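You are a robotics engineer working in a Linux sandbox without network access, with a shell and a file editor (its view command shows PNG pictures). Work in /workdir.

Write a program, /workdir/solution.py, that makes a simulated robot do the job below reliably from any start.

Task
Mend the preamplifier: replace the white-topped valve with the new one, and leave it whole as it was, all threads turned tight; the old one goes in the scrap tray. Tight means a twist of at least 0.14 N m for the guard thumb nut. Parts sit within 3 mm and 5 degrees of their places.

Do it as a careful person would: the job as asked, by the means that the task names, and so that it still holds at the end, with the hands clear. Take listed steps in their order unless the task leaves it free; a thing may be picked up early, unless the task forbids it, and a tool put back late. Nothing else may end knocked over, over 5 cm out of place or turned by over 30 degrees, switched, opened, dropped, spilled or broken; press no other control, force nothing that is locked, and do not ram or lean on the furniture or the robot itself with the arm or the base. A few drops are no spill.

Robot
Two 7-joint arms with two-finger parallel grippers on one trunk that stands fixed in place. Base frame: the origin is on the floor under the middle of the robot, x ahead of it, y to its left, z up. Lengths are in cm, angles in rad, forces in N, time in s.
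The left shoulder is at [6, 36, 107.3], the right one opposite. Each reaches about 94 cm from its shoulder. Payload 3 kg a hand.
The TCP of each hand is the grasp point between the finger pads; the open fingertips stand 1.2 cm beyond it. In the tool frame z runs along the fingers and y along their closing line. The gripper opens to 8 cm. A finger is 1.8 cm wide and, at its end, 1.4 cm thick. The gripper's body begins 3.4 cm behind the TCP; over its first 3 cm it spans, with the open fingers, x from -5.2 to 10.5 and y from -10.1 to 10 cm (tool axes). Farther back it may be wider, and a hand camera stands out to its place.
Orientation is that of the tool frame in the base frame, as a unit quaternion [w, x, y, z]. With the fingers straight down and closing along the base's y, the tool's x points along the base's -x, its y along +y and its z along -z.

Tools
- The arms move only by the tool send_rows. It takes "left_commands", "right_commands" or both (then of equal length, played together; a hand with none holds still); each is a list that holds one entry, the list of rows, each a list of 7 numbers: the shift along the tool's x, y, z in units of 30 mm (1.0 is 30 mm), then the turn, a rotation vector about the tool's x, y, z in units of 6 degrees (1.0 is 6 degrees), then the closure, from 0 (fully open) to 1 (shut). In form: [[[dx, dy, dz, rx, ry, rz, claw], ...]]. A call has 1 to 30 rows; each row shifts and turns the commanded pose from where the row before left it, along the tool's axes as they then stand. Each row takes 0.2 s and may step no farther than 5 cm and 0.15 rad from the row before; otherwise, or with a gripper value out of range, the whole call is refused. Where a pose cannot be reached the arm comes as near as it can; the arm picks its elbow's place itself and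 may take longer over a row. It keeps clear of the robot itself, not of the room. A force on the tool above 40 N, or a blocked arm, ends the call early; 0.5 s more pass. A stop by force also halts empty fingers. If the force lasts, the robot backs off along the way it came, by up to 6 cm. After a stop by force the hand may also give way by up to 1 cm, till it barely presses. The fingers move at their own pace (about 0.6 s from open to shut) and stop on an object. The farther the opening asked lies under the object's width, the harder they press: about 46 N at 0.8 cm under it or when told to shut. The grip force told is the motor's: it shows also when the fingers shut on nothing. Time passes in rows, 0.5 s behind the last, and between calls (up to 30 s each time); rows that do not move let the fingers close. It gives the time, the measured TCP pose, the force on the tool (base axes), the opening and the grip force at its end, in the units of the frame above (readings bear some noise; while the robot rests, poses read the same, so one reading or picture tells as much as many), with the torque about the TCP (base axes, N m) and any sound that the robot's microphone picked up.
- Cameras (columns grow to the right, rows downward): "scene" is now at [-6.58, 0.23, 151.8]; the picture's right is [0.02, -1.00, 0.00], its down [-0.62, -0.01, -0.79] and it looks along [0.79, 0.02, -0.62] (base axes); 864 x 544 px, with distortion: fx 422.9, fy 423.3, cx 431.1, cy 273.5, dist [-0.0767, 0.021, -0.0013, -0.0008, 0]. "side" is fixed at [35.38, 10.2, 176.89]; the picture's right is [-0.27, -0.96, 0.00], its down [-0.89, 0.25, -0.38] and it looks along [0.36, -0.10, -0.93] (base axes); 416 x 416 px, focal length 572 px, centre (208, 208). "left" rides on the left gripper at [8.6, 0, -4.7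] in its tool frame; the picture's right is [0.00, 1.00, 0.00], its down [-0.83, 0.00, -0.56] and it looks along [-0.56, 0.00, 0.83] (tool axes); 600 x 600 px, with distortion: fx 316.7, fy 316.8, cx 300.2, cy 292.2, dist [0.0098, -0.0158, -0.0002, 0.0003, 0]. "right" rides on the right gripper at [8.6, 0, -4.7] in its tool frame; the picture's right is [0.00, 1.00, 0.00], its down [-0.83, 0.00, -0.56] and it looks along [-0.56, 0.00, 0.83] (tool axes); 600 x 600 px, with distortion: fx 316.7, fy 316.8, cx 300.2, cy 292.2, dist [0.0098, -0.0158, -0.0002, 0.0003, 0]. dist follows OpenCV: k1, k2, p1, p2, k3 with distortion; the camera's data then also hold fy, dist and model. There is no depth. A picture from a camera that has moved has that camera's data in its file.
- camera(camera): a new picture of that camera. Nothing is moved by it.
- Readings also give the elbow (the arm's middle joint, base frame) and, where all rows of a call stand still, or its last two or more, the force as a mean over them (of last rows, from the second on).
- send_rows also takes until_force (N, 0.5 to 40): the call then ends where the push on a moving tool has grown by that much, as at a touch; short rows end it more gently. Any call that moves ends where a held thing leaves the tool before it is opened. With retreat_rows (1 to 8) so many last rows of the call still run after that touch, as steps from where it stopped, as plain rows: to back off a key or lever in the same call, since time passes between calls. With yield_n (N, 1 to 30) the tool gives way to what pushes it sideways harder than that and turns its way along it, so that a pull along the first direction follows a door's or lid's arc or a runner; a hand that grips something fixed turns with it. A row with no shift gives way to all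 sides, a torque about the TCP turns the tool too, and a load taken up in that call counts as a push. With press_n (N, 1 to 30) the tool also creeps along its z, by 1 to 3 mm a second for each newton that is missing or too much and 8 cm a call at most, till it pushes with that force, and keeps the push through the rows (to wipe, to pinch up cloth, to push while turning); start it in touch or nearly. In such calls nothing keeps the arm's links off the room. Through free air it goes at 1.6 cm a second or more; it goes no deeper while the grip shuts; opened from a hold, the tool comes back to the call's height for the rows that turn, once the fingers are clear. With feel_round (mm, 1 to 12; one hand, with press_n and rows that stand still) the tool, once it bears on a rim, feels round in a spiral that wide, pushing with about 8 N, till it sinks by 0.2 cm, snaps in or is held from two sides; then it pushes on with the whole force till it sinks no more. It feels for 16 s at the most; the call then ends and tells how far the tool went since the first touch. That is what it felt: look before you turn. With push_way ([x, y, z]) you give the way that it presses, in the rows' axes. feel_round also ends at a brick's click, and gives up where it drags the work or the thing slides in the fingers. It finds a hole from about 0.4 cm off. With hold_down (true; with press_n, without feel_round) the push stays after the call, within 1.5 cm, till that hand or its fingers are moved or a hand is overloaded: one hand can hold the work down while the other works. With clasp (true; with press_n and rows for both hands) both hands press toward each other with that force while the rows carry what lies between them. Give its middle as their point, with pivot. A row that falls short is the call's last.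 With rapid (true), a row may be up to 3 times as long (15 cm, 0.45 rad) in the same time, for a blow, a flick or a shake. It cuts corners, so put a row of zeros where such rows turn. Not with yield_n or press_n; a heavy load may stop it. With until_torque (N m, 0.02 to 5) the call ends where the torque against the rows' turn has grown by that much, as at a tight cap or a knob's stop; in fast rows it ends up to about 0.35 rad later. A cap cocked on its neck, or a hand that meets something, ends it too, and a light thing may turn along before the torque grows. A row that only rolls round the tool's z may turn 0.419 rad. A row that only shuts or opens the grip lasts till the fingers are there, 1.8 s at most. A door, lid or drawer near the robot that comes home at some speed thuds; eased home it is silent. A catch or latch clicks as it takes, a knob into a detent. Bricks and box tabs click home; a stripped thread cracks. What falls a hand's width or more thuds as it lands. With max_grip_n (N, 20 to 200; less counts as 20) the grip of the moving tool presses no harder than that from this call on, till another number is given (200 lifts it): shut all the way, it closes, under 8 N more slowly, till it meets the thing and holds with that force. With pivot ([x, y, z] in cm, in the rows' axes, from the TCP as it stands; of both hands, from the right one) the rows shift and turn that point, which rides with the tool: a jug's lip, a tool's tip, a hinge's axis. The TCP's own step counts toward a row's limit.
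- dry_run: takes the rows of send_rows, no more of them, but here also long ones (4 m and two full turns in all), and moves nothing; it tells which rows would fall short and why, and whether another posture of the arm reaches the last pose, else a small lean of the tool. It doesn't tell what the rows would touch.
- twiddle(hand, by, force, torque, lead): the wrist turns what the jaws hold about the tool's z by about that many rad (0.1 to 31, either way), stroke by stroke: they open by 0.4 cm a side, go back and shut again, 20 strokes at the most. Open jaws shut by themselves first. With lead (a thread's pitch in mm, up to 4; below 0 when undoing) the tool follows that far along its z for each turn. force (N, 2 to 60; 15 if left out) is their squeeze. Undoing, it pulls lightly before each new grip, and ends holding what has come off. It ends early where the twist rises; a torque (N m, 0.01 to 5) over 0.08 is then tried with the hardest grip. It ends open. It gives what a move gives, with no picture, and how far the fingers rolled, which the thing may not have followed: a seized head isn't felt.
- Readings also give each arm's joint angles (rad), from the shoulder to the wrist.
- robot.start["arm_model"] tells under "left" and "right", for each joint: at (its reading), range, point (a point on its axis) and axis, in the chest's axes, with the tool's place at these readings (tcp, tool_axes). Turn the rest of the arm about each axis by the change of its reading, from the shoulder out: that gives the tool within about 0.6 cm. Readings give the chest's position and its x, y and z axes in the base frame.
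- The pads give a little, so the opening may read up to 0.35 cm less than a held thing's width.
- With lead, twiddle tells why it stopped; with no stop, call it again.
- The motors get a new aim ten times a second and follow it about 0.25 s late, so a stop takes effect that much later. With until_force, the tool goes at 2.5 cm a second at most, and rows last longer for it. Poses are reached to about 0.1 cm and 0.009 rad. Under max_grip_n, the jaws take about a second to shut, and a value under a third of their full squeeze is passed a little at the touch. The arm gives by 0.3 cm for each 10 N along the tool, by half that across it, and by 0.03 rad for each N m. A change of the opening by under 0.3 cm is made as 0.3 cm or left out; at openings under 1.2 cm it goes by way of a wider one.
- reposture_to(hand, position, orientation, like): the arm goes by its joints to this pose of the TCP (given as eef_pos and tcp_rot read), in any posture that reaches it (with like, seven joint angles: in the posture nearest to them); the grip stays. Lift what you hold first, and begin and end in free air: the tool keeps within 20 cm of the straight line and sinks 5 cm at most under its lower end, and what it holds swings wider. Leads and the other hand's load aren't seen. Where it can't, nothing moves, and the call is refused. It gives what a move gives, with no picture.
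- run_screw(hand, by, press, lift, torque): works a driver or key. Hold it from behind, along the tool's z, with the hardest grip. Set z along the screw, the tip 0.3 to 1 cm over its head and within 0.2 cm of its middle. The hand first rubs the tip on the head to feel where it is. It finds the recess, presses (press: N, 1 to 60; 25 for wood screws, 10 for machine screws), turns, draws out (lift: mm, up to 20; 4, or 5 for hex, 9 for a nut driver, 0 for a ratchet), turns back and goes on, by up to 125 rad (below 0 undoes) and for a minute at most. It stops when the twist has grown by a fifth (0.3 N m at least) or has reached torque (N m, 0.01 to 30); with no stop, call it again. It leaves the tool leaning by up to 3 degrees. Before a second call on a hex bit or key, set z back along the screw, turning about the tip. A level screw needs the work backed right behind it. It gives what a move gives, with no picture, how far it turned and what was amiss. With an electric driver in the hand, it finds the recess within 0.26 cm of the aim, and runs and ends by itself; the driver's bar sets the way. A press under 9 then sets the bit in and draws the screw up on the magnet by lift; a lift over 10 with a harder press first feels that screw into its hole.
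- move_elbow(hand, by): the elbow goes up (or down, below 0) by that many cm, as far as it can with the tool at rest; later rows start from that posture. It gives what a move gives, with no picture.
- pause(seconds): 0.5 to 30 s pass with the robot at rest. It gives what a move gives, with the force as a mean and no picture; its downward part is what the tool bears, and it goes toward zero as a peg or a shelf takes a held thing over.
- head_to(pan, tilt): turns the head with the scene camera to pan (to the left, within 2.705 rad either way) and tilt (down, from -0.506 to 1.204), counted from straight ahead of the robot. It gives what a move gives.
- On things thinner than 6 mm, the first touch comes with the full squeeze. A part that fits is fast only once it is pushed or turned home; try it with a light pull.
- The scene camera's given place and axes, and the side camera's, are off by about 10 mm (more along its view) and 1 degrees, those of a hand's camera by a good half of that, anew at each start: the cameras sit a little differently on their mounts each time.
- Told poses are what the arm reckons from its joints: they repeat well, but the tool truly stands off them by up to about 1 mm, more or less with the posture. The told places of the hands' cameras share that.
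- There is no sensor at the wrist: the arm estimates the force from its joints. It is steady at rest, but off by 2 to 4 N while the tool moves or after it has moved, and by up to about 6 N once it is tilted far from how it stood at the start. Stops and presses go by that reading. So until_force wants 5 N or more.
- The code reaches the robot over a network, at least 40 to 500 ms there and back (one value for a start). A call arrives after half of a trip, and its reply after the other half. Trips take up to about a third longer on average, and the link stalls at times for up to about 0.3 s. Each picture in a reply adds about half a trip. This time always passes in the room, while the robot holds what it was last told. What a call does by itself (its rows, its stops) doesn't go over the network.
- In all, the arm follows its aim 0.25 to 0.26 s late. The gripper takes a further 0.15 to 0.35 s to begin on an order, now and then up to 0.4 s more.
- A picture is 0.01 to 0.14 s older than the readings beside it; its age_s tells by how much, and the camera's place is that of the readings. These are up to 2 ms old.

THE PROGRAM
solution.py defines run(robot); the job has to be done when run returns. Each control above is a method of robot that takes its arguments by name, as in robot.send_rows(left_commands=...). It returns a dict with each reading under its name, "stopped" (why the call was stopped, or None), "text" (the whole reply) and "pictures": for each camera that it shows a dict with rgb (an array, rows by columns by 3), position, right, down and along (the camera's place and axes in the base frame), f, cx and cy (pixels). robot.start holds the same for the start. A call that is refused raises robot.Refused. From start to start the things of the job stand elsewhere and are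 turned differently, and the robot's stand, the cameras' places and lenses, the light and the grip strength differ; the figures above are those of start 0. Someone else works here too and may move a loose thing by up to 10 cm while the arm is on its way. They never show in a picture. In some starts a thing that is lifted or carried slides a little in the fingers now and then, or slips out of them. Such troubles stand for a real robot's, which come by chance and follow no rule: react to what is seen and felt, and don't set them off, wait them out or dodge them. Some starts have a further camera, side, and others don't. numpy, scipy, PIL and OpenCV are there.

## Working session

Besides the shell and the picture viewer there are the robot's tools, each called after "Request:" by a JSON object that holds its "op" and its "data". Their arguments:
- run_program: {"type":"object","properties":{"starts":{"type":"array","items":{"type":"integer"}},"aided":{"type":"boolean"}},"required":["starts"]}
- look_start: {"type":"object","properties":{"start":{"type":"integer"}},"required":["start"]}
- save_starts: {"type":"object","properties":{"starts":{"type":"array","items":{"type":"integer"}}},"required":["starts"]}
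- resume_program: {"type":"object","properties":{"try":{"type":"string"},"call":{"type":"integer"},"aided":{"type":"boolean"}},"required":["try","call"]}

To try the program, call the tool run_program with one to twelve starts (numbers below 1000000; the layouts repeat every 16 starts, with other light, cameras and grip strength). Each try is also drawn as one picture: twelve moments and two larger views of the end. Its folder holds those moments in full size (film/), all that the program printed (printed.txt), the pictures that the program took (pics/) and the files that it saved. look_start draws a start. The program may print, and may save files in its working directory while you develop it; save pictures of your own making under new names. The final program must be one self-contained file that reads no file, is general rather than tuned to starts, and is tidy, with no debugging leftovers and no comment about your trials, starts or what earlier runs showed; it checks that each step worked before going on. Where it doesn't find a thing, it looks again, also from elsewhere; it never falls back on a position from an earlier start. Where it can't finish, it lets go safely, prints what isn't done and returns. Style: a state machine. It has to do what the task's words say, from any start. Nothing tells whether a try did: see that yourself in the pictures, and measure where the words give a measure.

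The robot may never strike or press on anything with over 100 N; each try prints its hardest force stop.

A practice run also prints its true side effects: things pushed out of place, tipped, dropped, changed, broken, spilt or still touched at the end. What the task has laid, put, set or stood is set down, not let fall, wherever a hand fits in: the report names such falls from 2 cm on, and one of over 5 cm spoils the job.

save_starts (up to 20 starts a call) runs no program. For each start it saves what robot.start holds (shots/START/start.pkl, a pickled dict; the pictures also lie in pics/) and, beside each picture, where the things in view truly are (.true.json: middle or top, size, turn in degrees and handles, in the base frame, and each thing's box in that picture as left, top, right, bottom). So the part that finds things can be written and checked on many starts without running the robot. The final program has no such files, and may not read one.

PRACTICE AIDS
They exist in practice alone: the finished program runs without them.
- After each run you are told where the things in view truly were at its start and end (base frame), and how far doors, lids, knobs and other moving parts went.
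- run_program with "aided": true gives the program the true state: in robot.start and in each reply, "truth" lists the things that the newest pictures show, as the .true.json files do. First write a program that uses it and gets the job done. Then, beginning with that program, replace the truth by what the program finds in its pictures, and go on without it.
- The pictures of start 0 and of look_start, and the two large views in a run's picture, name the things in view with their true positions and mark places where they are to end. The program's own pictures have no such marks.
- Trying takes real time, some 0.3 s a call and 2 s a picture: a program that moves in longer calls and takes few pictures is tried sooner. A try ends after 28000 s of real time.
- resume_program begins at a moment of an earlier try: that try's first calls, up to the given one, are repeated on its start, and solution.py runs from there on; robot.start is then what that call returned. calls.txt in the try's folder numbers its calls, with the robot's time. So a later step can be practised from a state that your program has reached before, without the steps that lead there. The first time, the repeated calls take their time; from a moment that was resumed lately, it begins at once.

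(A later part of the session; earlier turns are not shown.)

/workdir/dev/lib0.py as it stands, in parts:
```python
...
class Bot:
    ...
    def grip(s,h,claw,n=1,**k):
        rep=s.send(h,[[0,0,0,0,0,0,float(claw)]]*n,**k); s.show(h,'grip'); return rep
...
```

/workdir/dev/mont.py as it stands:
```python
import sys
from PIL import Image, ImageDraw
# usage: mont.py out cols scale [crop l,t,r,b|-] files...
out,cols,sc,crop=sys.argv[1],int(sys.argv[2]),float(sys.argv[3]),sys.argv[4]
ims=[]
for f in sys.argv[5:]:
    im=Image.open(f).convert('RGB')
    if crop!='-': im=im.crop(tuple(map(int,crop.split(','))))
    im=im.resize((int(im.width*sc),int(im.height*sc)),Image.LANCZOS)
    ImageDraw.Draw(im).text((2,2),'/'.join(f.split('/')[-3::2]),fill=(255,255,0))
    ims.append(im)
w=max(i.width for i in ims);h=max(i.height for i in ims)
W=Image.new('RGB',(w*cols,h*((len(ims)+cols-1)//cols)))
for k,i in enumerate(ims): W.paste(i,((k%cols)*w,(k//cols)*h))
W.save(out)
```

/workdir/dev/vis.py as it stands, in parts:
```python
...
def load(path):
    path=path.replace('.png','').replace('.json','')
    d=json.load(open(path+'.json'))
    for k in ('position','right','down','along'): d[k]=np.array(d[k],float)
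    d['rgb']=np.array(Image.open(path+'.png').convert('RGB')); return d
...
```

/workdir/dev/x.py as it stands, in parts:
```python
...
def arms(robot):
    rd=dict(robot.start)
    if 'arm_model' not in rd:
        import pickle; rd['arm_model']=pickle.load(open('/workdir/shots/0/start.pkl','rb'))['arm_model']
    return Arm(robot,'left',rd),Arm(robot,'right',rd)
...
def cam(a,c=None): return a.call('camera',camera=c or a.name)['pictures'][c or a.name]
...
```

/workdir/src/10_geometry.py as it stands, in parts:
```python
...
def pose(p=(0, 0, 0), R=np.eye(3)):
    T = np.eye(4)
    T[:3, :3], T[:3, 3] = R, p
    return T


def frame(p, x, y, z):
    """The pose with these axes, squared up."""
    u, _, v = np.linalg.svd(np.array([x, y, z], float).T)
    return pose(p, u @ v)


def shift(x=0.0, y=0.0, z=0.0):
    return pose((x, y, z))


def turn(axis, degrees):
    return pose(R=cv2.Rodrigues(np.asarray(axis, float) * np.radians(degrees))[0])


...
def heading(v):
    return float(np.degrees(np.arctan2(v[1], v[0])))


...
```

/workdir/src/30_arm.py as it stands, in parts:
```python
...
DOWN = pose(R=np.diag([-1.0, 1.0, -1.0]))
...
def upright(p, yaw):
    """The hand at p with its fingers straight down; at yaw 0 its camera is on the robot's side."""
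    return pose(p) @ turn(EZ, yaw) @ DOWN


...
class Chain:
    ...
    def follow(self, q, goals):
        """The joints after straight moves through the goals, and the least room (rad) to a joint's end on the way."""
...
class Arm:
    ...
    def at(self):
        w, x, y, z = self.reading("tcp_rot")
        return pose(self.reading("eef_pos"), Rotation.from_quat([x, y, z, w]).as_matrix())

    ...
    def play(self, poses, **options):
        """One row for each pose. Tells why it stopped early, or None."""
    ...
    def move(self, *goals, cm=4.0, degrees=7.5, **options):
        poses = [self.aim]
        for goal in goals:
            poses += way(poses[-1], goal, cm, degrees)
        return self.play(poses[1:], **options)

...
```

View /tmp/a.png

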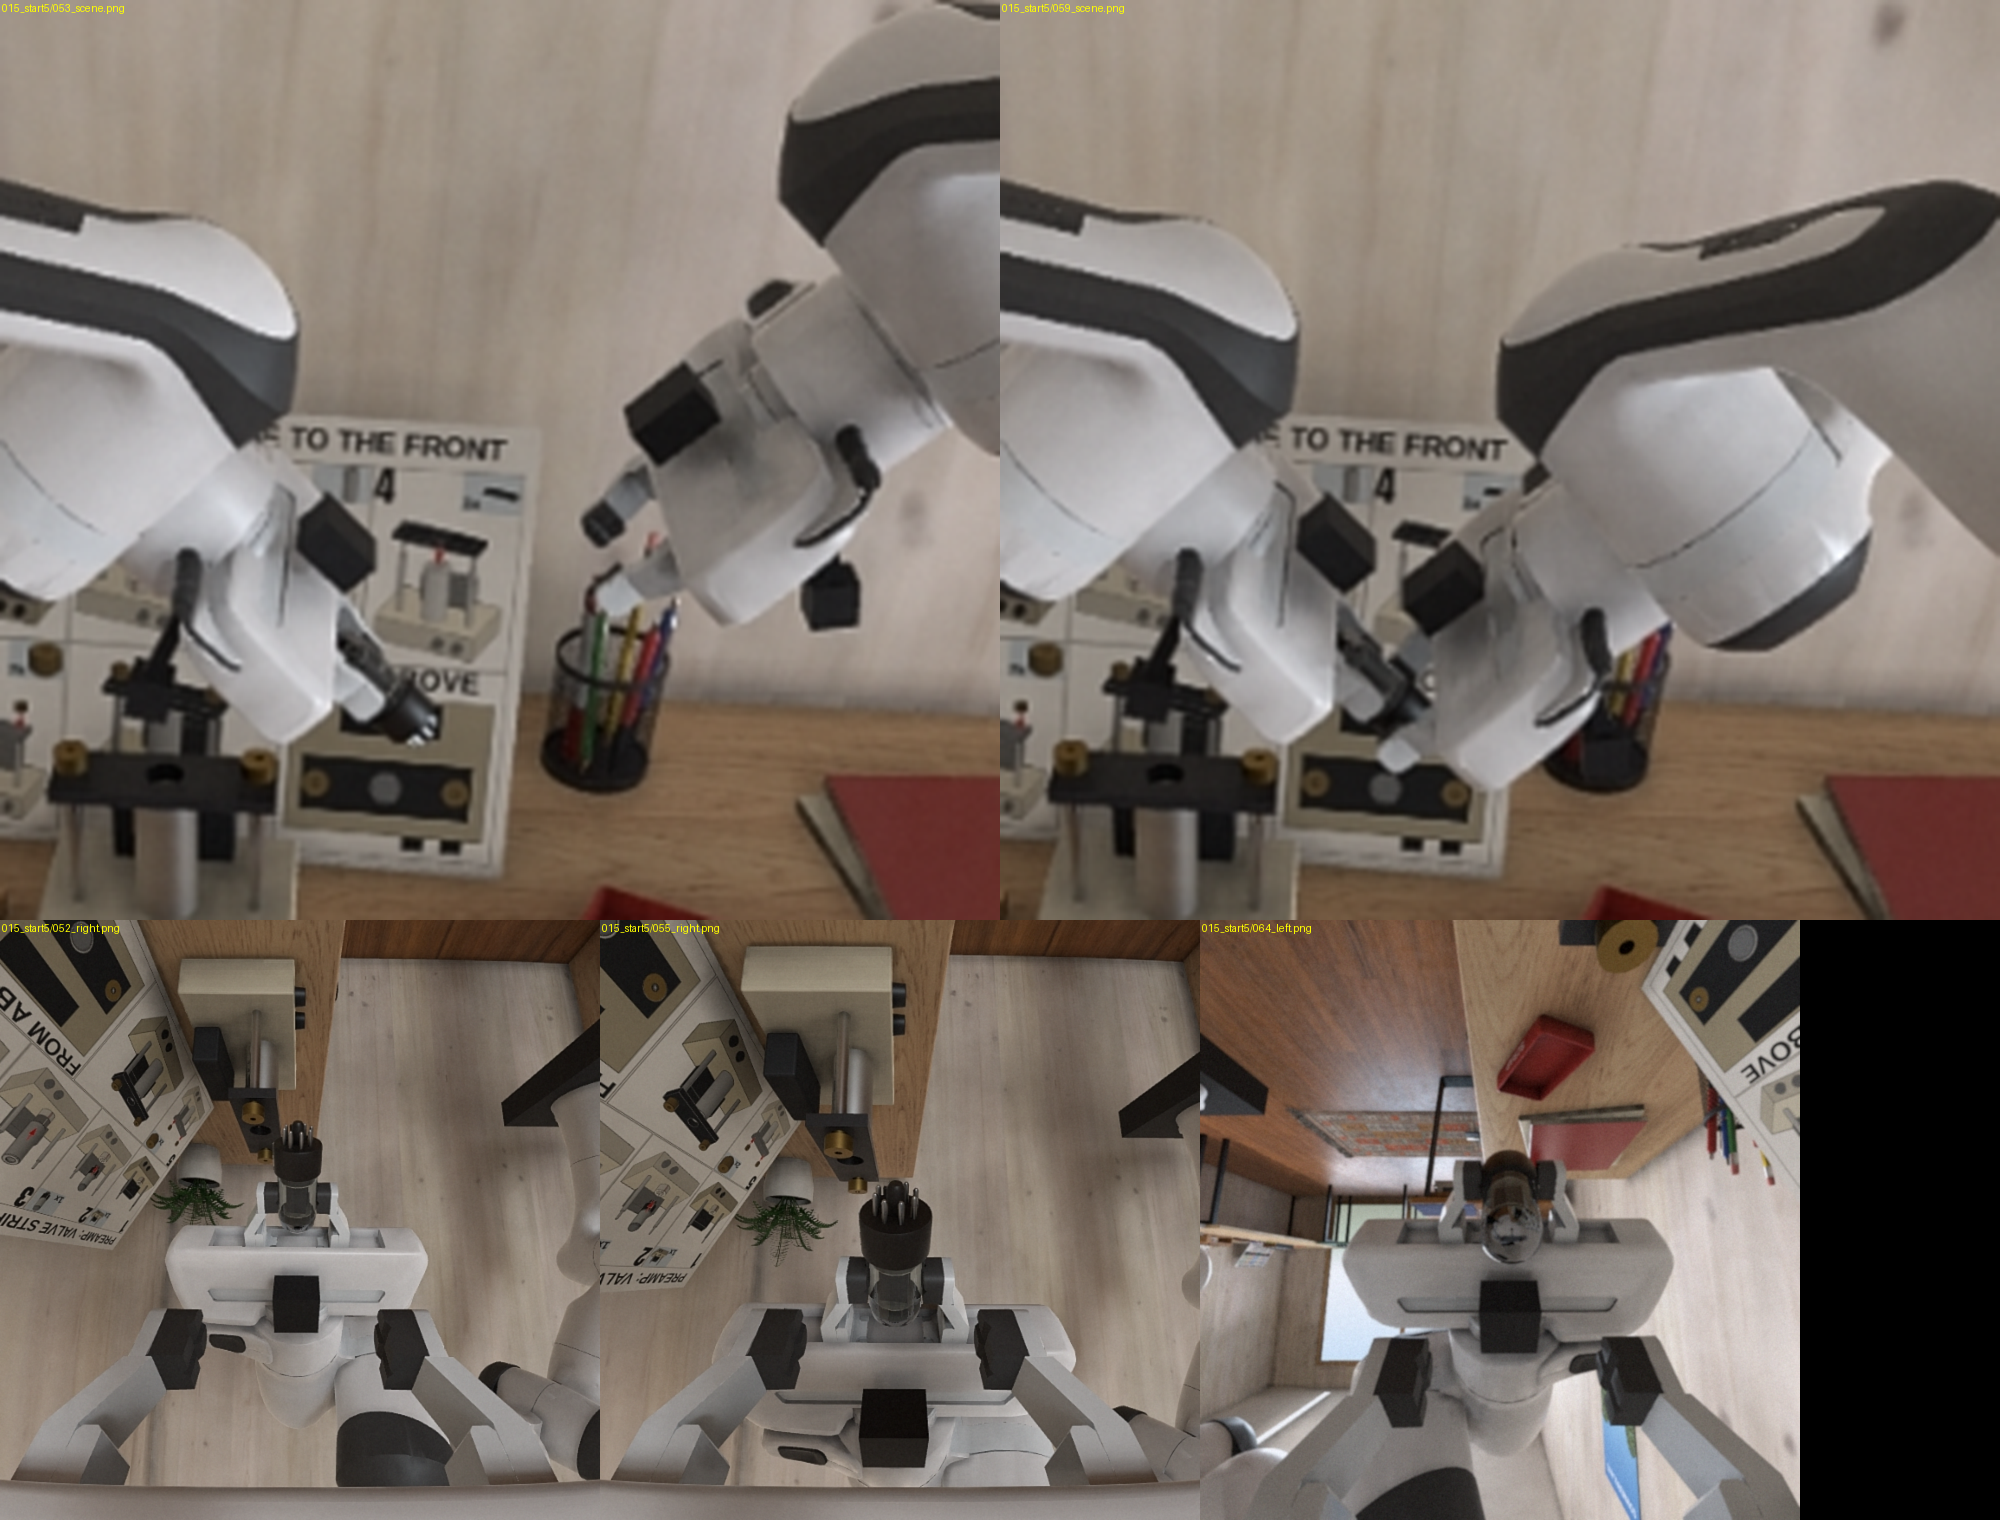

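```bash
cd /workdir
cat > solution.py <<'EOF'
exec(open('/workdir/dev/x.py').read())
import json
MOUNT=frame((8.55,0,-4.7),(0,1,0),(-.8275,0,-.5615),(-.5615,0,.8275))
def gaze(a,target,yaw,d,lean=0,side=0):
    R=turn(EZ,yaw)@DOWN
    out=heading(np.array(target)-a.chain.points[0])
    R=turn(EZ,out)@turn(EY,-lean)@turn(EX,side)@turn(EZ,-out)@R
    return pose(target)@R@pose(-(MOUNT@[0,0,d,1])[:3])
def run(robot):
    L,R=arms(robot); seen={}; log=[]
    def snap(a,tag):
        a.play([a.aim]); cam(a); log.append((tag,a.name,a.at.tolist(),a.gap))
        for t in a.readings['truth']:
            if 'centre' in t: seen[t['name']]=t
    def pair(a,T,tag):
        a.move(T@shift(y=-2.5)); snap(a,tag); a.move(T@shift(y=2.5)); snap(a,tag)
    R.move(upright((48,-36,118),0))
    pair(L,pose((50,18,120))@turn(EY,-15)@DOWN,'first')
    s=np.array(seen['valve shield']['centre']); s[2]=80; c=s+(1,0,9)
    pair(L,pose(s+(-9,27,28))@turn(EY,-10)@DOWN,'left')
    for yaw,d,lean,side in((0,26,25,0),(70,23,0,0),(0,22,0,-20),(-70,23,0,0),(-130,25,0,0)):
        for more in(0,12,24,36):
            G=gaze(L,c,yaw,d,lean+more,side)
            if L.chain.follow(L.joints,[G])[1]>.2: L.move(G); snap(L,'cal'); break
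        else: print('no',yaw)
    L.move(upright((55,25,115),-40),upright((48,34,118),0))
    pair(R,pose(s+(-9,-26,28))@turn(EY,-10)@DOWN,'right')
    for yaw,d,lean,side in((-30,26,25,0),(30,23,0,20),(90,23,0,0),(140,25,0,0)):
        for more in(0,12,24,36):
            G=gaze(R,c,yaw,d,lean+more,side)
            if R.chain.follow(R.joints,[G])[1]>.2: R.move(G); snap(R,'cal'); break
        else: print('no R',yaw)
    json.dump(dict(seen=seen,log=log),open('data.json','w'))
EOF
```

```text
(no output)
```

Request:
{"op": "run_program", "data": {"starts": [22,31], "aided": true}}

```text
start 22: the program ran to its end; ended at 52 s after 47 calls; force stops 0; side effects: none; picture: runs/016_start22/film.png
truly, at the start (base frame, cm): guard plate middle [71.1, 10.0, 93.9], turned -90.0 degrees; valve middle [71.9, 20.4, 81.5], turned 56.0 degrees; valve shield middle [71.1, 10.0, 88.8], turned -90.0 degrees; guard thumb nut middle [71.1, 15.6, 95.1], turned -90.0 degrees; guard thumb nut middle [71.1, 4.4, 95.1], turned -90.0 degrees; white-topped valve middle [71.1, 10.0, 88.7], turned -90.0 degrees; scrap tray top [83.6, -18.5, 80.4], turned -100.0 degrees; pencil middle [92.3, -18.4, 88.9], turned -29.0 degrees; pen middle [92.6, -21.5, 87.5], turned 29.0 degrees; scrap tray middle [83.6, -18.5, 81.2], turned -100.0 degrees
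truly, at the end (base frame, cm): guard plate middle [71.1, 10.0, 93.9], turned -90.0 degrees; valve middle [71.9, 20.4, 81.5], turned 56.0 degrees; valve shield middle [71.1, 10.0, 88.8], turned -90.0 degrees; guard thumb nut middle [71.1, 15.6, 95.1], turned -90.0 degrees; guard thumb nut middle [71.1, 4.4, 95.1], turned -90.0 degrees; white-topped valve middle [71.1, 10.0, 88.7], turned -90.0 degrees; scrap tray top [83.6, -18.5, 80.4], turned -100.0 degrees; valve preamplifier middle [72.3, 10.0, 87.7], turned -90.0 degrees; preamplifier leaflet middle [92.5, 11.7, 93.3], turned -90.0 degrees; valve holder middle [73.1, 26.3, 81.0], turned -122.0 degrees; pencil middle [92.3, -18.4, 88.9], turned -29.0 degrees; scrap tray middle [83.6, -18.5, 81.2], turned -100.0 degrees; pen middle [92.6, -21.5, 87.5], turned 29.0 degrees; marker pen middle [95.3, -18.3, 87.1], turned 17.0 degrees; pen middle [97.5, -18.6, 87.5], turned -152.0 degrees; pen middle [94.9, -22.8, 87.5], turned 91.0 degrees

start 31: the program ran to its end; ended at 49 s after 47 calls; force stops 0; side effects: none; picture: runs/016_start31/film.png
truly, at the start (base frame, cm): guard plate middle [76.1, 5.0, 93.9], turned -90.0 degrees; valve middle [83.9, 19.6, 81.5], turned -57.0 degrees; valve shield middle [76.1, 5.0, 88.8], turned -90.0 degrees; guard thumb nut middle [76.1, 10.6, 95.1], turned -90.0 degrees; guard thumb nut middle [76.1, -0.6, 95.1], turned -90.0 degrees; white-topped valve middle [76.1, 5.0, 88.7], turned -90.0 degrees; scrap tray top [75.3, -17.0, 80.4], turned -91.0 degrees; scrap tray middle [75.3, -17.0, 81.2], turned -91.0 degrees
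truly, at the end (base frame, cm): guard plate middle [76.1, 5.0, 93.9], turned -90.0 degrees; valve middle [83.9, 19.6, 81.5], turned -57.0 degrees; valve shield middle [76.1, 5.0, 88.8], turned -90.0 degrees; guard thumb nut middle [76.1, 10.6, 95.1], turned -90.0 degrees; guard thumb nut middle [76.1, -0.6, 95.1], turned -90.0 degrees; white-topped valve middle [76.1, 5.0, 88.7], turned -90.0 degrees; scrap tray top [75.3, -17.0, 80.4], turned -91.0 degrees; valve preamplifier middle [77.3, 5.0, 87.7], turned -90.0 degrees; preamplifier leaflet middle [98.2, 5.0, 93.3], turned -90.0 degrees; scrap tray middle [75.3, -17.0, 81.2], turned -91.0 degrees; valve holder middle [76.0, 23.2, 81.0], turned -96.0 degrees; pencil middle [97.3, -23.4, 88.9], turned -29.0 degrees; pen middle [97.6, -26.5, 87.5], turned 29.0 degrees; marker pen middle [100.3, -23.3, 87.1], turned 17.0 degrees; pen middle [102.5, -23.6, 87.5], turned -152.0 degrees; pen middle [99.9, -27.8, 87.5], turned 91.0 degrees
```

```bash
cd /workdir; ls runs | tail -2; python dev/mont.py /tmp/a.png 5 0.64 - $(ls runs/016_*/pics/*.png | grep -v -e 000_ -e scene); python -c "
import json,glob
for f in sorted(glob.glob('runs/01[67]*/data.json')):
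    for k,v in json.load(open(f))['seen'].items():
        if 'pen' not in k or 'pot' in k: print(k,v['centre'],v['size'],v['yaw'],v['tilt'])"
```

```text
016_start22
016_start31
guard plate [71.1, 10.0, 93.9] [13.6, 4.4, 1.0] -90.0 0
valve [71.9, 20.4, 81.5] [3.2, 3.2, 8.2] 56.0 93
valve shield [71.1, 10.0, 88.8] [3.9, 3.8, 8.7] -90.0 0
guard thumb nut [71.1, 4.4, 95.1] [2.1, 2.0, 1.5] -90.0 0
white-topped valve [71.1, 10.0, 88.7] [3.2, 3.2, 8.2] -90.0 0
valve preamplifier [72.3, 10.0, 87.7] [16.0, 12.1, 15.5] -90.0 0
valve holder [73.1, 26.3, 81.0] [5.0, 5.0, 2.0] -122.0 0
fern [88.0, 48.0, 91.9] [23.5, 23.5, 23.8] -90.0 0
preamplifier leaflet [92.5, 11.7, 93.3] [42.0, 19.3, 26.5] -90.0 0
scrap tray [83.6, -18.5, 81.2] [12.5, 7.5, 2.4] -100.0 0
pen pot [95.1, -20.0, 84.9] [8.0, 8.0, 9.8] -90.0 0
guard plate [76.1, 5.0, 93.9] [13.6, 4.4, 1.0] -90.0 0
valve [83.9, 19.6, 81.5] [3.2, 3.2, 8.2] -57.0 93
valve shield [76.1, 5.0, 88.8] [3.9, 3.8, 8.7] -90.0 0
guard thumb nut [76.1, -0.6, 95.1] [2.1, 2.0, 1.5] -90.0 0
white-topped valve [76.1, 5.0, 88.7] [3.2, 3.2, 8.2] -90.0 0
valve holder [76.0, 23.2, 81.0] [5.0, 5.0, 2.0] -96.0 0
valve preamplifier [77.3, 5.0, 87.7] [16.0, 12.1, 15.5] -90.0 0
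fern [93.0, 43.0, 91.9] [23.5, 23.5, 23.8] -90.0 0
preamplifier leaflet [98.2, 5.0, 93.3] [42.0, 19.3, 26.5] -90.0 0
scrap tray [75.3, -17.0, 81.2] [12.5, 7.5, 2.4] -91.0 0
pen pot [100.0, -25.0, 84.9] [8.0, 8.0, 9.8] -90.0 0
```

View /tmp/a.png

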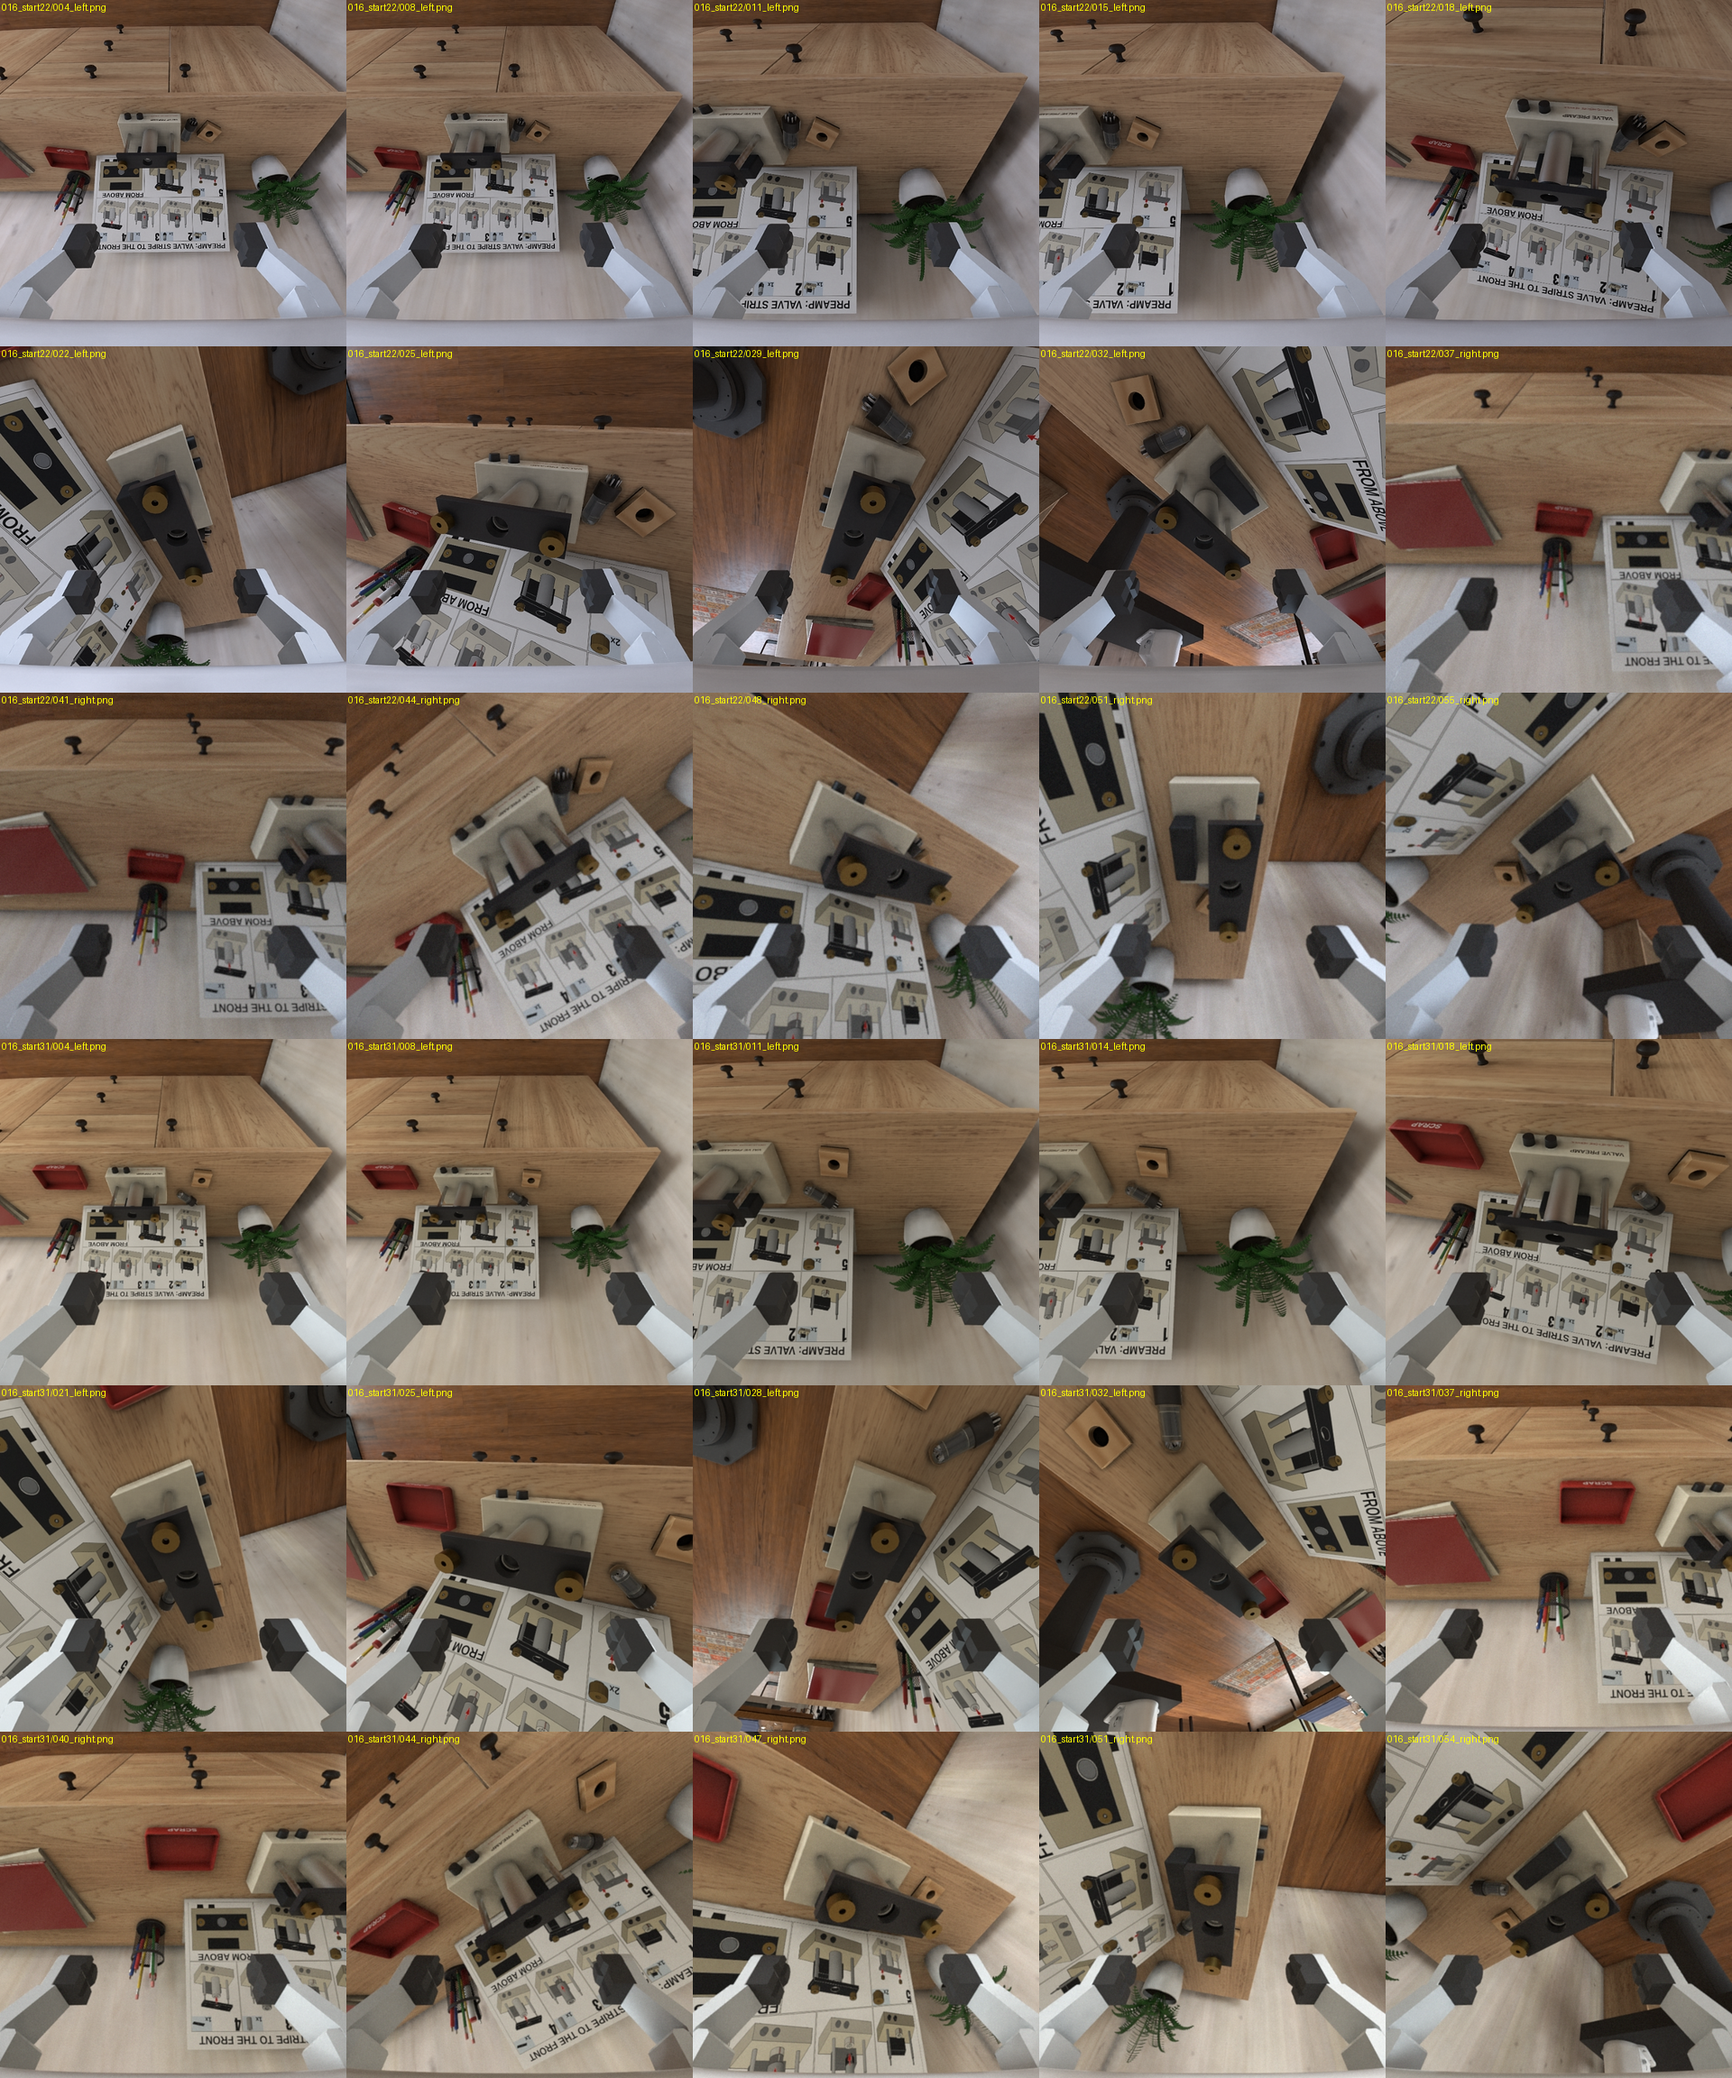

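Request:
{"op": "run_program", "data": {"starts": [16,17,18,19,20,21,23], "aided": true}}

```text
start 16: the program ran to its end; ended at 59 s after 47 calls; force stops 0; side effects: none; picture: runs/017_start16/film.png
truly, at the start (base frame, cm): guard plate middle [76.1, 5.0, 93.9], turned -90.0 degrees; valve middle [73.6, 22.3, 81.5], turned 145.0 degrees; valve shield middle [76.1, 5.0, 88.8], turned -90.0 degrees; guard thumb nut middle [76.1, 10.6, 95.1], turned -90.0 degrees; guard thumb nut middle [76.1, -0.6, 95.1], turned -90.0 degrees; white-topped valve middle [76.1, 5.0, 88.7], turned -90.0 degrees; scrap tray top [77.2, -16.3, 80.4], turned -98.0 degrees; valve holder middle [78.5, 18.8, 81.0], turned -71.0 degrees; scrap tray middle [77.2, -16.3, 81.2], turned -98.0 degrees
truly, at the end (base frame, cm): guard plate middle [76.1, 5.0, 93.9], turned -90.0 degrees; valve middle [73.6, 22.3, 81.5], turned 145.0 degrees; valve shield middle [76.1, 5.0, 88.8], turned -90.0 degrees; guard thumb nut middle [76.1, 10.6, 95.1], turned -90.0 degrees; guard thumb nut middle [76.1, -0.6, 95.1], turned -90.0 degrees; white-topped valve middle [76.1, 5.0, 88.7], turned -90.0 degrees; scrap tray top [77.2, -16.3, 80.4], turned -98.0 degrees; valve preamplifier middle [77.3, 5.0, 87.7], turned -90.0 degrees; preamplifier leaflet middle [96.2, 7.4, 93.3], turned -89.0 degrees; scrap tray middle [77.2, -16.3, 81.2], turned -98.0 degrees; valve holder middle [78.5, 18.8, 81.0], turned -71.0 degrees; pencil middle [97.3, -23.4, 88.9], turned -29.0 degrees; pen middle [97.6, -26.5, 87.5], turned 29.0 degrees; marker pen middle [100.3, -23.3, 87.1], turned 17.0 degrees; pen middle [102.5, -23.6, 87.5], turned -152.0 degrees; pen middle [99.9, -27.8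, 87.5], turned 91.0 degrees

start 17: the program ran to its end; ended at 53 s after 47 calls; force stops 0; side effects: none; picture: runs/017_start17/film.png
truly, at the start (base frame, cm): guard plate middle [66.1, 20.0, 93.9], turned -90.0 degrees; valve middle [69.1, 39.4, 81.5], turned 94.0 degrees; valve shield middle [66.1, 20.0, 88.8], turned -90.0 degrees; guard thumb nut middle [66.1, 25.6, 95.1], turned -90.0 degrees; guard thumb nut middle [66.1, 14.4, 95.1], turned -90.0 degrees; white-topped valve middle [66.1, 20.0, 88.7], turned -90.0 degrees; scrap tray top [69.1, -13.7, 80.4], turned -62.0 degrees; pencil middle [87.3, -8.4, 88.9], turned -29.0 degrees; scrap tray middle [69.1, -13.7, 81.2], turned -62.0 degrees; valve preamplifier middle [67.3, 20.0, 87.7], turned -90.0 degrees; valve holder middle [69.3, 33.8, 81.0], turned -123.0 degrees; pen middle [87.6, -11.5, 87.5], turned 29.0 degrees; pen middle [89.9, -12.8, 87.5], turned 91.0 degrees; marker pen middle [90.3, -8.3, 87.1], turned 17.0 degrees; pencil middle [92.8, -11.6, 88.9], turned 150.0 degrees
truly, at the end (base frame, cm): guard plate middle [66.1, 20.0, 93.9], turned -90.0 degrees; valve middle [69.1, 39.4, 81.5], turned 94.0 degrees; valve shield middle [66.1, 20.0, 88.8], turned -90.0 degrees; guard thumb nut middle [66.1, 25.6, 95.1], turned -90.0 degrees; guard thumb nut middle [66.1, 14.4, 95.1], turned -90.0 degrees; white-topped valve middle [66.1, 20.0, 88.7], turned -90.0 degrees; scrap tray top [69.1, -13.7, 80.4], turned -62.0 degrees; valve preamplifier middle [67.3, 20.0, 87.7], turned -90.0 degrees; preamplifier leaflet middle [87.0, 19.5, 93.3], turned -91.0 degrees; valve holder middle [69.3, 33.8, 81.0], turned -123.0 degrees; pencil middle [87.3, -8.4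, 88.9], turned -29.0 degrees; pen middle [87.6, -11.5, 87.5], turned 29.0 degrees; marker pen middle [90.3, -8.3, 87.1], turned 17.0 degrees; scrap tray middle [69.1, -13.7, 81.2], turned -62.0 degrees; pen middle [92.5, -8.6, 87.5], turned -152.0 degrees; pen middle [89.9, -12.8, 87.5], turned 91.0 degrees

start 18: the program ran to its end; ended at 50 s after 47 calls; force stops 0; side effects: none; picture: runs/017_start18/film.png
truly, at the start (base frame, cm): guard plate middle [76.1, 5.0, 93.9], turned -90.0 degrees; valve middle [81.5, 25.0, 81.5], turned -130.0 degrees; valve shield middle [76.1, 5.0, 88.8], turned -90.0 degrees; guard thumb nut middle [76.1, 10.6, 95.1], turned -90.0 degrees; guard thumb nut middle [76.1, -0.6, 95.1], turned -90.0 degrees; white-topped valve middle [76.1, 5.0, 88.7], turned -90.0 degrees; scrap tray top [77.5, -22.2, 80.4], turned -76.0 degrees; scrap tray middle [77.5, -22.2, 81.2], turned -76.0 degrees; valve holder middle [74.7, 23.6, 81.0], turned -117.0 degrees; valve preamplifier middle [77.3, 5.0, 87.7], turned -90.0 degrees; pencil middle [97.3, -23.4, 88.9], turned -29.0 degrees
truly, at the end (base frame, cm): guard plate middle [76.1, 5.0, 93.9], turned -90.0 degrees; valve middle [81.5, 25.0, 81.5], turned -130.0 degrees; valve shield middle [76.1, 5.0, 88.8], turned -90.0 degrees; guard thumb nut middle [76.1, 10.6, 95.1], turned -90.0 degrees; guard thumb nut middle [76.1, -0.6, 95.1], turned -90.0 degrees; white-topped valve middle [76.1, 5.0, 88.7], turned -90.0 degrees; scrap tray top [77.5, -22.2, 80.4], turned -76.0 degrees; valve preamplifier middle [77.3, 5.0, 87.7], turned -90.0 degrees; preamplifier leaflet middle [98.2, 5.0, 93.3], turned -90.0 degrees; scrap tray middle [77.5, -22.2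, 81.2], turned -76.0 degrees; pencil middle [97.3, -23.4, 88.9], turned -29.0 degrees; valve holder middle [74.7, 23.6, 81.0], turned -117.0 degrees; pen middle [97.6, -26.5, 87.5], turned 29.0 degrees; marker pen middle [100.3, -23.3, 87.1], turned 17.0 degrees; pen middle [102.5, -23.6, 87.5], turned -152.0 degrees; pen middle [99.9, -27.8, 87.5], turned 91.0 degrees

start 19: the program ran to its end; ended at 53 s after 47 calls; force stops 0; side effects: none; picture: runs/017_start19/film.png
truly, at the start (base frame, cm): guard plate middle [76.1, 15.0, 93.9], turned -90.0 degrees; valve middle [74.5, 40.7, 81.5], turned -75.0 degrees; valve shield middle [76.1, 15.0, 88.8], turned -90.0 degrees; guard thumb nut middle [76.1, 20.6, 95.1], turned -90.0 degrees; guard thumb nut middle [76.1, 9.4, 95.1], turned -90.0 degrees; white-topped valve middle [76.1, 15.0, 88.7], turned -90.0 degrees; scrap tray top [80.2, -20.0, 80.4], turned -61.0 degrees; scrap tray middle [80.2, -20.0, 81.2], turned -61.0 degrees; pencil middle [97.3, -13.4, 88.9], turned -29.0 degrees; pen middle [97.6, -16.5, 87.5], turned 29.0 degrees
truly, at the end (base frame, cm): guard plate middle [76.1, 15.0, 93.9], turned -90.0 degrees; valve middle [74.5, 40.7, 81.5], turned -75.0 degrees; valve shield middle [76.1, 15.0, 88.8], turned -90.0 degrees; guard thumb nut middle [76.1, 20.6, 95.1], turned -90.0 degrees; guard thumb nut middle [76.1, 9.4, 95.1], turned -90.0 degrees; white-topped valve middle [76.1, 15.0, 88.7], turned -90.0 degrees; scrap tray top [80.2, -20.0, 80.4], turned -61.0 degrees; valve preamplifier middle [77.3, 15.0, 87.7], turned -90.0 degrees; preamplifier leaflet middle [98.2, 15.0, 93.3], turned -90.0 degrees; valve holder middle [84.0, 28.7, 81.0], turned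 -83.0 degrees; pencil middle [97.3, -13.4, 88.9], turned -29.0 degrees; pen middle [97.6, -16.5, 87.5], turned 29.0 degrees; marker pen middle [100.3, -13.3, 87.1], turned 17.0 degrees; scrap tray middle [80.2, -20.0, 81.2], turned -61.0 degrees; pen middle [102.5, -13.6, 87.5], turned -152.0 degrees; pen middle [99.9, -17.8, 87.5], turned 91.0 degrees

start 20: the program ran to its end; ended at 59 s after 47 calls; force stops 0; side effects: none; picture: runs/017_start20/film.png
truly, at the start (base frame, cm): guard plate middle [76.1, 5.0, 93.9], turned -90.0 degrees; valve middle [78.5, 25.6, 81.5], turned -97.0 degrees; valve shield middle [76.1, 5.0, 88.8], turned -90.0 degrees; guard thumb nut middle [76.1, 10.6, 95.1], turned -90.0 degrees; guard thumb nut middle [76.1, -0.6, 95.1], turned -90.0 degrees; white-topped valve middle [76.1, 5.0, 88.7], turned -90.0 degrees; scrap tray top [78.3, -14.8, 80.4], turned -58.0 degrees; scrap tray middle [78.3, -14.8, 81.2], turned -58.0 degrees; valve preamplifier middle [77.3, 5.0, 87.7], turned -90.0 degrees
truly, at the end (base frame, cm): guard plate middle [76.1, 5.0, 93.9], turned -90.0 degrees; valve middle [78.5, 25.6, 81.5], turned -97.0 degrees; valve shield middle [76.1, 5.0, 88.8], turned -90.0 degrees; guard thumb nut middle [76.1, 10.6, 95.1], turned -90.0 degrees; guard thumb nut middle [76.1, -0.6, 95.1], turned -90.0 degrees; white-topped valve middle [76.1, 5.0, 88.7], turned -90.0 degrees; scrap tray top [78.3, -14.8, 80.4], turned -58.0 degrees; valve preamplifier middle [77.3, 5.0, 87.7], turned -90.0 degrees; preamplifier leaflet middle [97.0, 6.8, 93.3], turned -91.0 degrees; scrap tray middle [78.3, -14.8, 81.2], turned -58.0 degrees; valve holder middle [78.2, 18.3, 81.0], turned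 -82.0 degrees; pencil middle [97.3, -23.4, 88.9], turned -29.0 degrees; pen middle [97.6, -26.5, 87.5], turned 29.0 degrees; marker pen middle [100.3, -23.3, 87.1], turned 17.0 degrees; pen middle [99.9, -27.8, 87.5], turned 91.0 degrees; pen pot middle [100.0, -25.0, 84.9], turned -90.0 degrees

start 21: the program ran to its end; ended at 47 s after 47 calls; force stops 0; side effects: none; picture: runs/017_start21/film.png
truly, at the start (base frame, cm): guard plate middle [71.1, 10.0, 93.9], turned -90.0 degrees; valve middle [71.8, 34.0, 81.5], turned 119.0 degrees; valve shield middle [71.1, 10.0, 88.8], turned -90.0 degrees; guard thumb nut middle [71.1, 15.6, 95.1], turned -90.0 degrees; guard thumb nut middle [71.1, 4.4, 95.1], turned -90.0 degrees; white-topped valve middle [71.1, 10.0, 88.7], turned -90.0 degrees; scrap tray top [71.9, -22.6, 80.4], turned -113.0 degrees; valve holder middle [72.1, 23.8, 81.0], turned -92.0 degrees; scrap tray middle [71.9, -22.6, 81.2], turned -113.0 degrees
truly, at the end (base frame, cm): guard plate middle [71.1, 10.0, 93.9], turned -90.0 degrees; valve middle [71.8, 34.0, 81.5], turned 119.0 degrees; valve shield middle [71.1, 10.0, 88.8], turned -90.0 degrees; guard thumb nut middle [71.1, 15.6, 95.1], turned -90.0 degrees; guard thumb nut middle [71.1, 4.4, 95.1], turned -90.0 degrees; white-topped valve middle [71.1, 10.0, 88.7], turned -90.0 degrees; scrap tray top [71.9, -22.6, 80.4], turned -113.0 degrees; valve preamplifier middle [72.3, 10.0, 87.7], turned -90.0 degrees; preamplifier leaflet middle [90.9, 8.4, 93.3], turned -93.0 degrees; valve holder middle [72.1, 23.8, 81.0], turned -92.0 degrees; pencil middle [92.3, -18.4, 88.9], turned -29.0 degrees; pen middle [92.6, -21.5, 87.5], turned 29.0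 degrees; marker pen middle [95.3, -18.3, 87.1], turned 17.0 degrees; scrap tray middle [71.9, -22.6, 81.2], turned -113.0 degrees; pen middle [97.5, -18.6, 87.5], turned -152.0 degrees; pen middle [94.9, -22.8, 87.5], turned 91.0 degrees

start 23: the program ran to its end; ended at 48 s after 47 calls; force stops 0; side effects: none; picture: runs/017_start23/film.png
truly, at the start (base frame, cm): guard plate middle [66.1, 10.0, 93.9], turned -90.0 degrees; valve middle [65.5, -6.8, 81.5], turned -91.0 degrees; valve shield middle [66.1, 10.0, 88.8], turned -90.0 degrees; guard thumb nut middle [66.1, 15.6, 95.1], turned -90.0 degrees; guard thumb nut middle [66.1, 4.4, 95.1], turned -90.0 degrees; white-topped valve middle [66.1, 10.0, 88.7], turned -90.0 degrees; scrap tray top [74.4, -22.3, 80.4], turned -106.0 degrees; valve holder middle [63.6, 23.4, 81.0], turned -77.0 degrees; valve preamplifier middle [67.3, 10.0, 87.7], turned -90.0 degrees; scrap tray middle [74.4, -22.3, 81.2], turned -106.0 degrees; pencil middle [87.3, -18.4, 88.9], turned -29.0 degrees; pen middle [87.6, -21.5, 87.5], turned 29.0 degrees; pen middle [89.9, -22.8, 87.5], turned 91.0 degrees
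truly, at the end (base frame, cm): guard plate middle [66.1, 10.0, 93.9], turned -90.0 degrees; valve middle [65.5, -6.8, 81.5], turned -91.0 degrees; valve shield middle [66.1, 10.0, 88.8], turned -90.0 degrees; guard thumb nut middle [66.1, 15.6, 95.1], turned -90.0 degrees; guard thumb nut middle [66.1, 4.4, 95.1], turned -90.0 degrees; white-topped valve middle [66.1, 10.0, 88.7], turned -90.0 degrees; scrap tray top [74.4, -22.3, 80.4], turned -106.0 degrees; preamplifier leaflet middle [85.7, 7.8, 93.3], turned -88.0 degrees; valve preamplifier middle [67.3, 10.0, 87.7], turned -90.0 degrees; valve holder middle [63.6, 23.4, 81.0], turned -77.0 degrees; pencil middle [87.3, -18.4, 88.9], turned -29.0 degrees; marker pen middle [90.3, -18.3, 87.1], turned 17.0 degrees; pen middle [87.6, -21.5, 87.5], turned 29.0 degrees; pen middle [92.5, -18.6, 87.5], turned -152.0 degrees; scrap tray middle [74.4, -22.3, 81.2], turned -106.0 degrees; pen pot middle [90.0, -20.0, 84.9], turned -90.0 degrees
```

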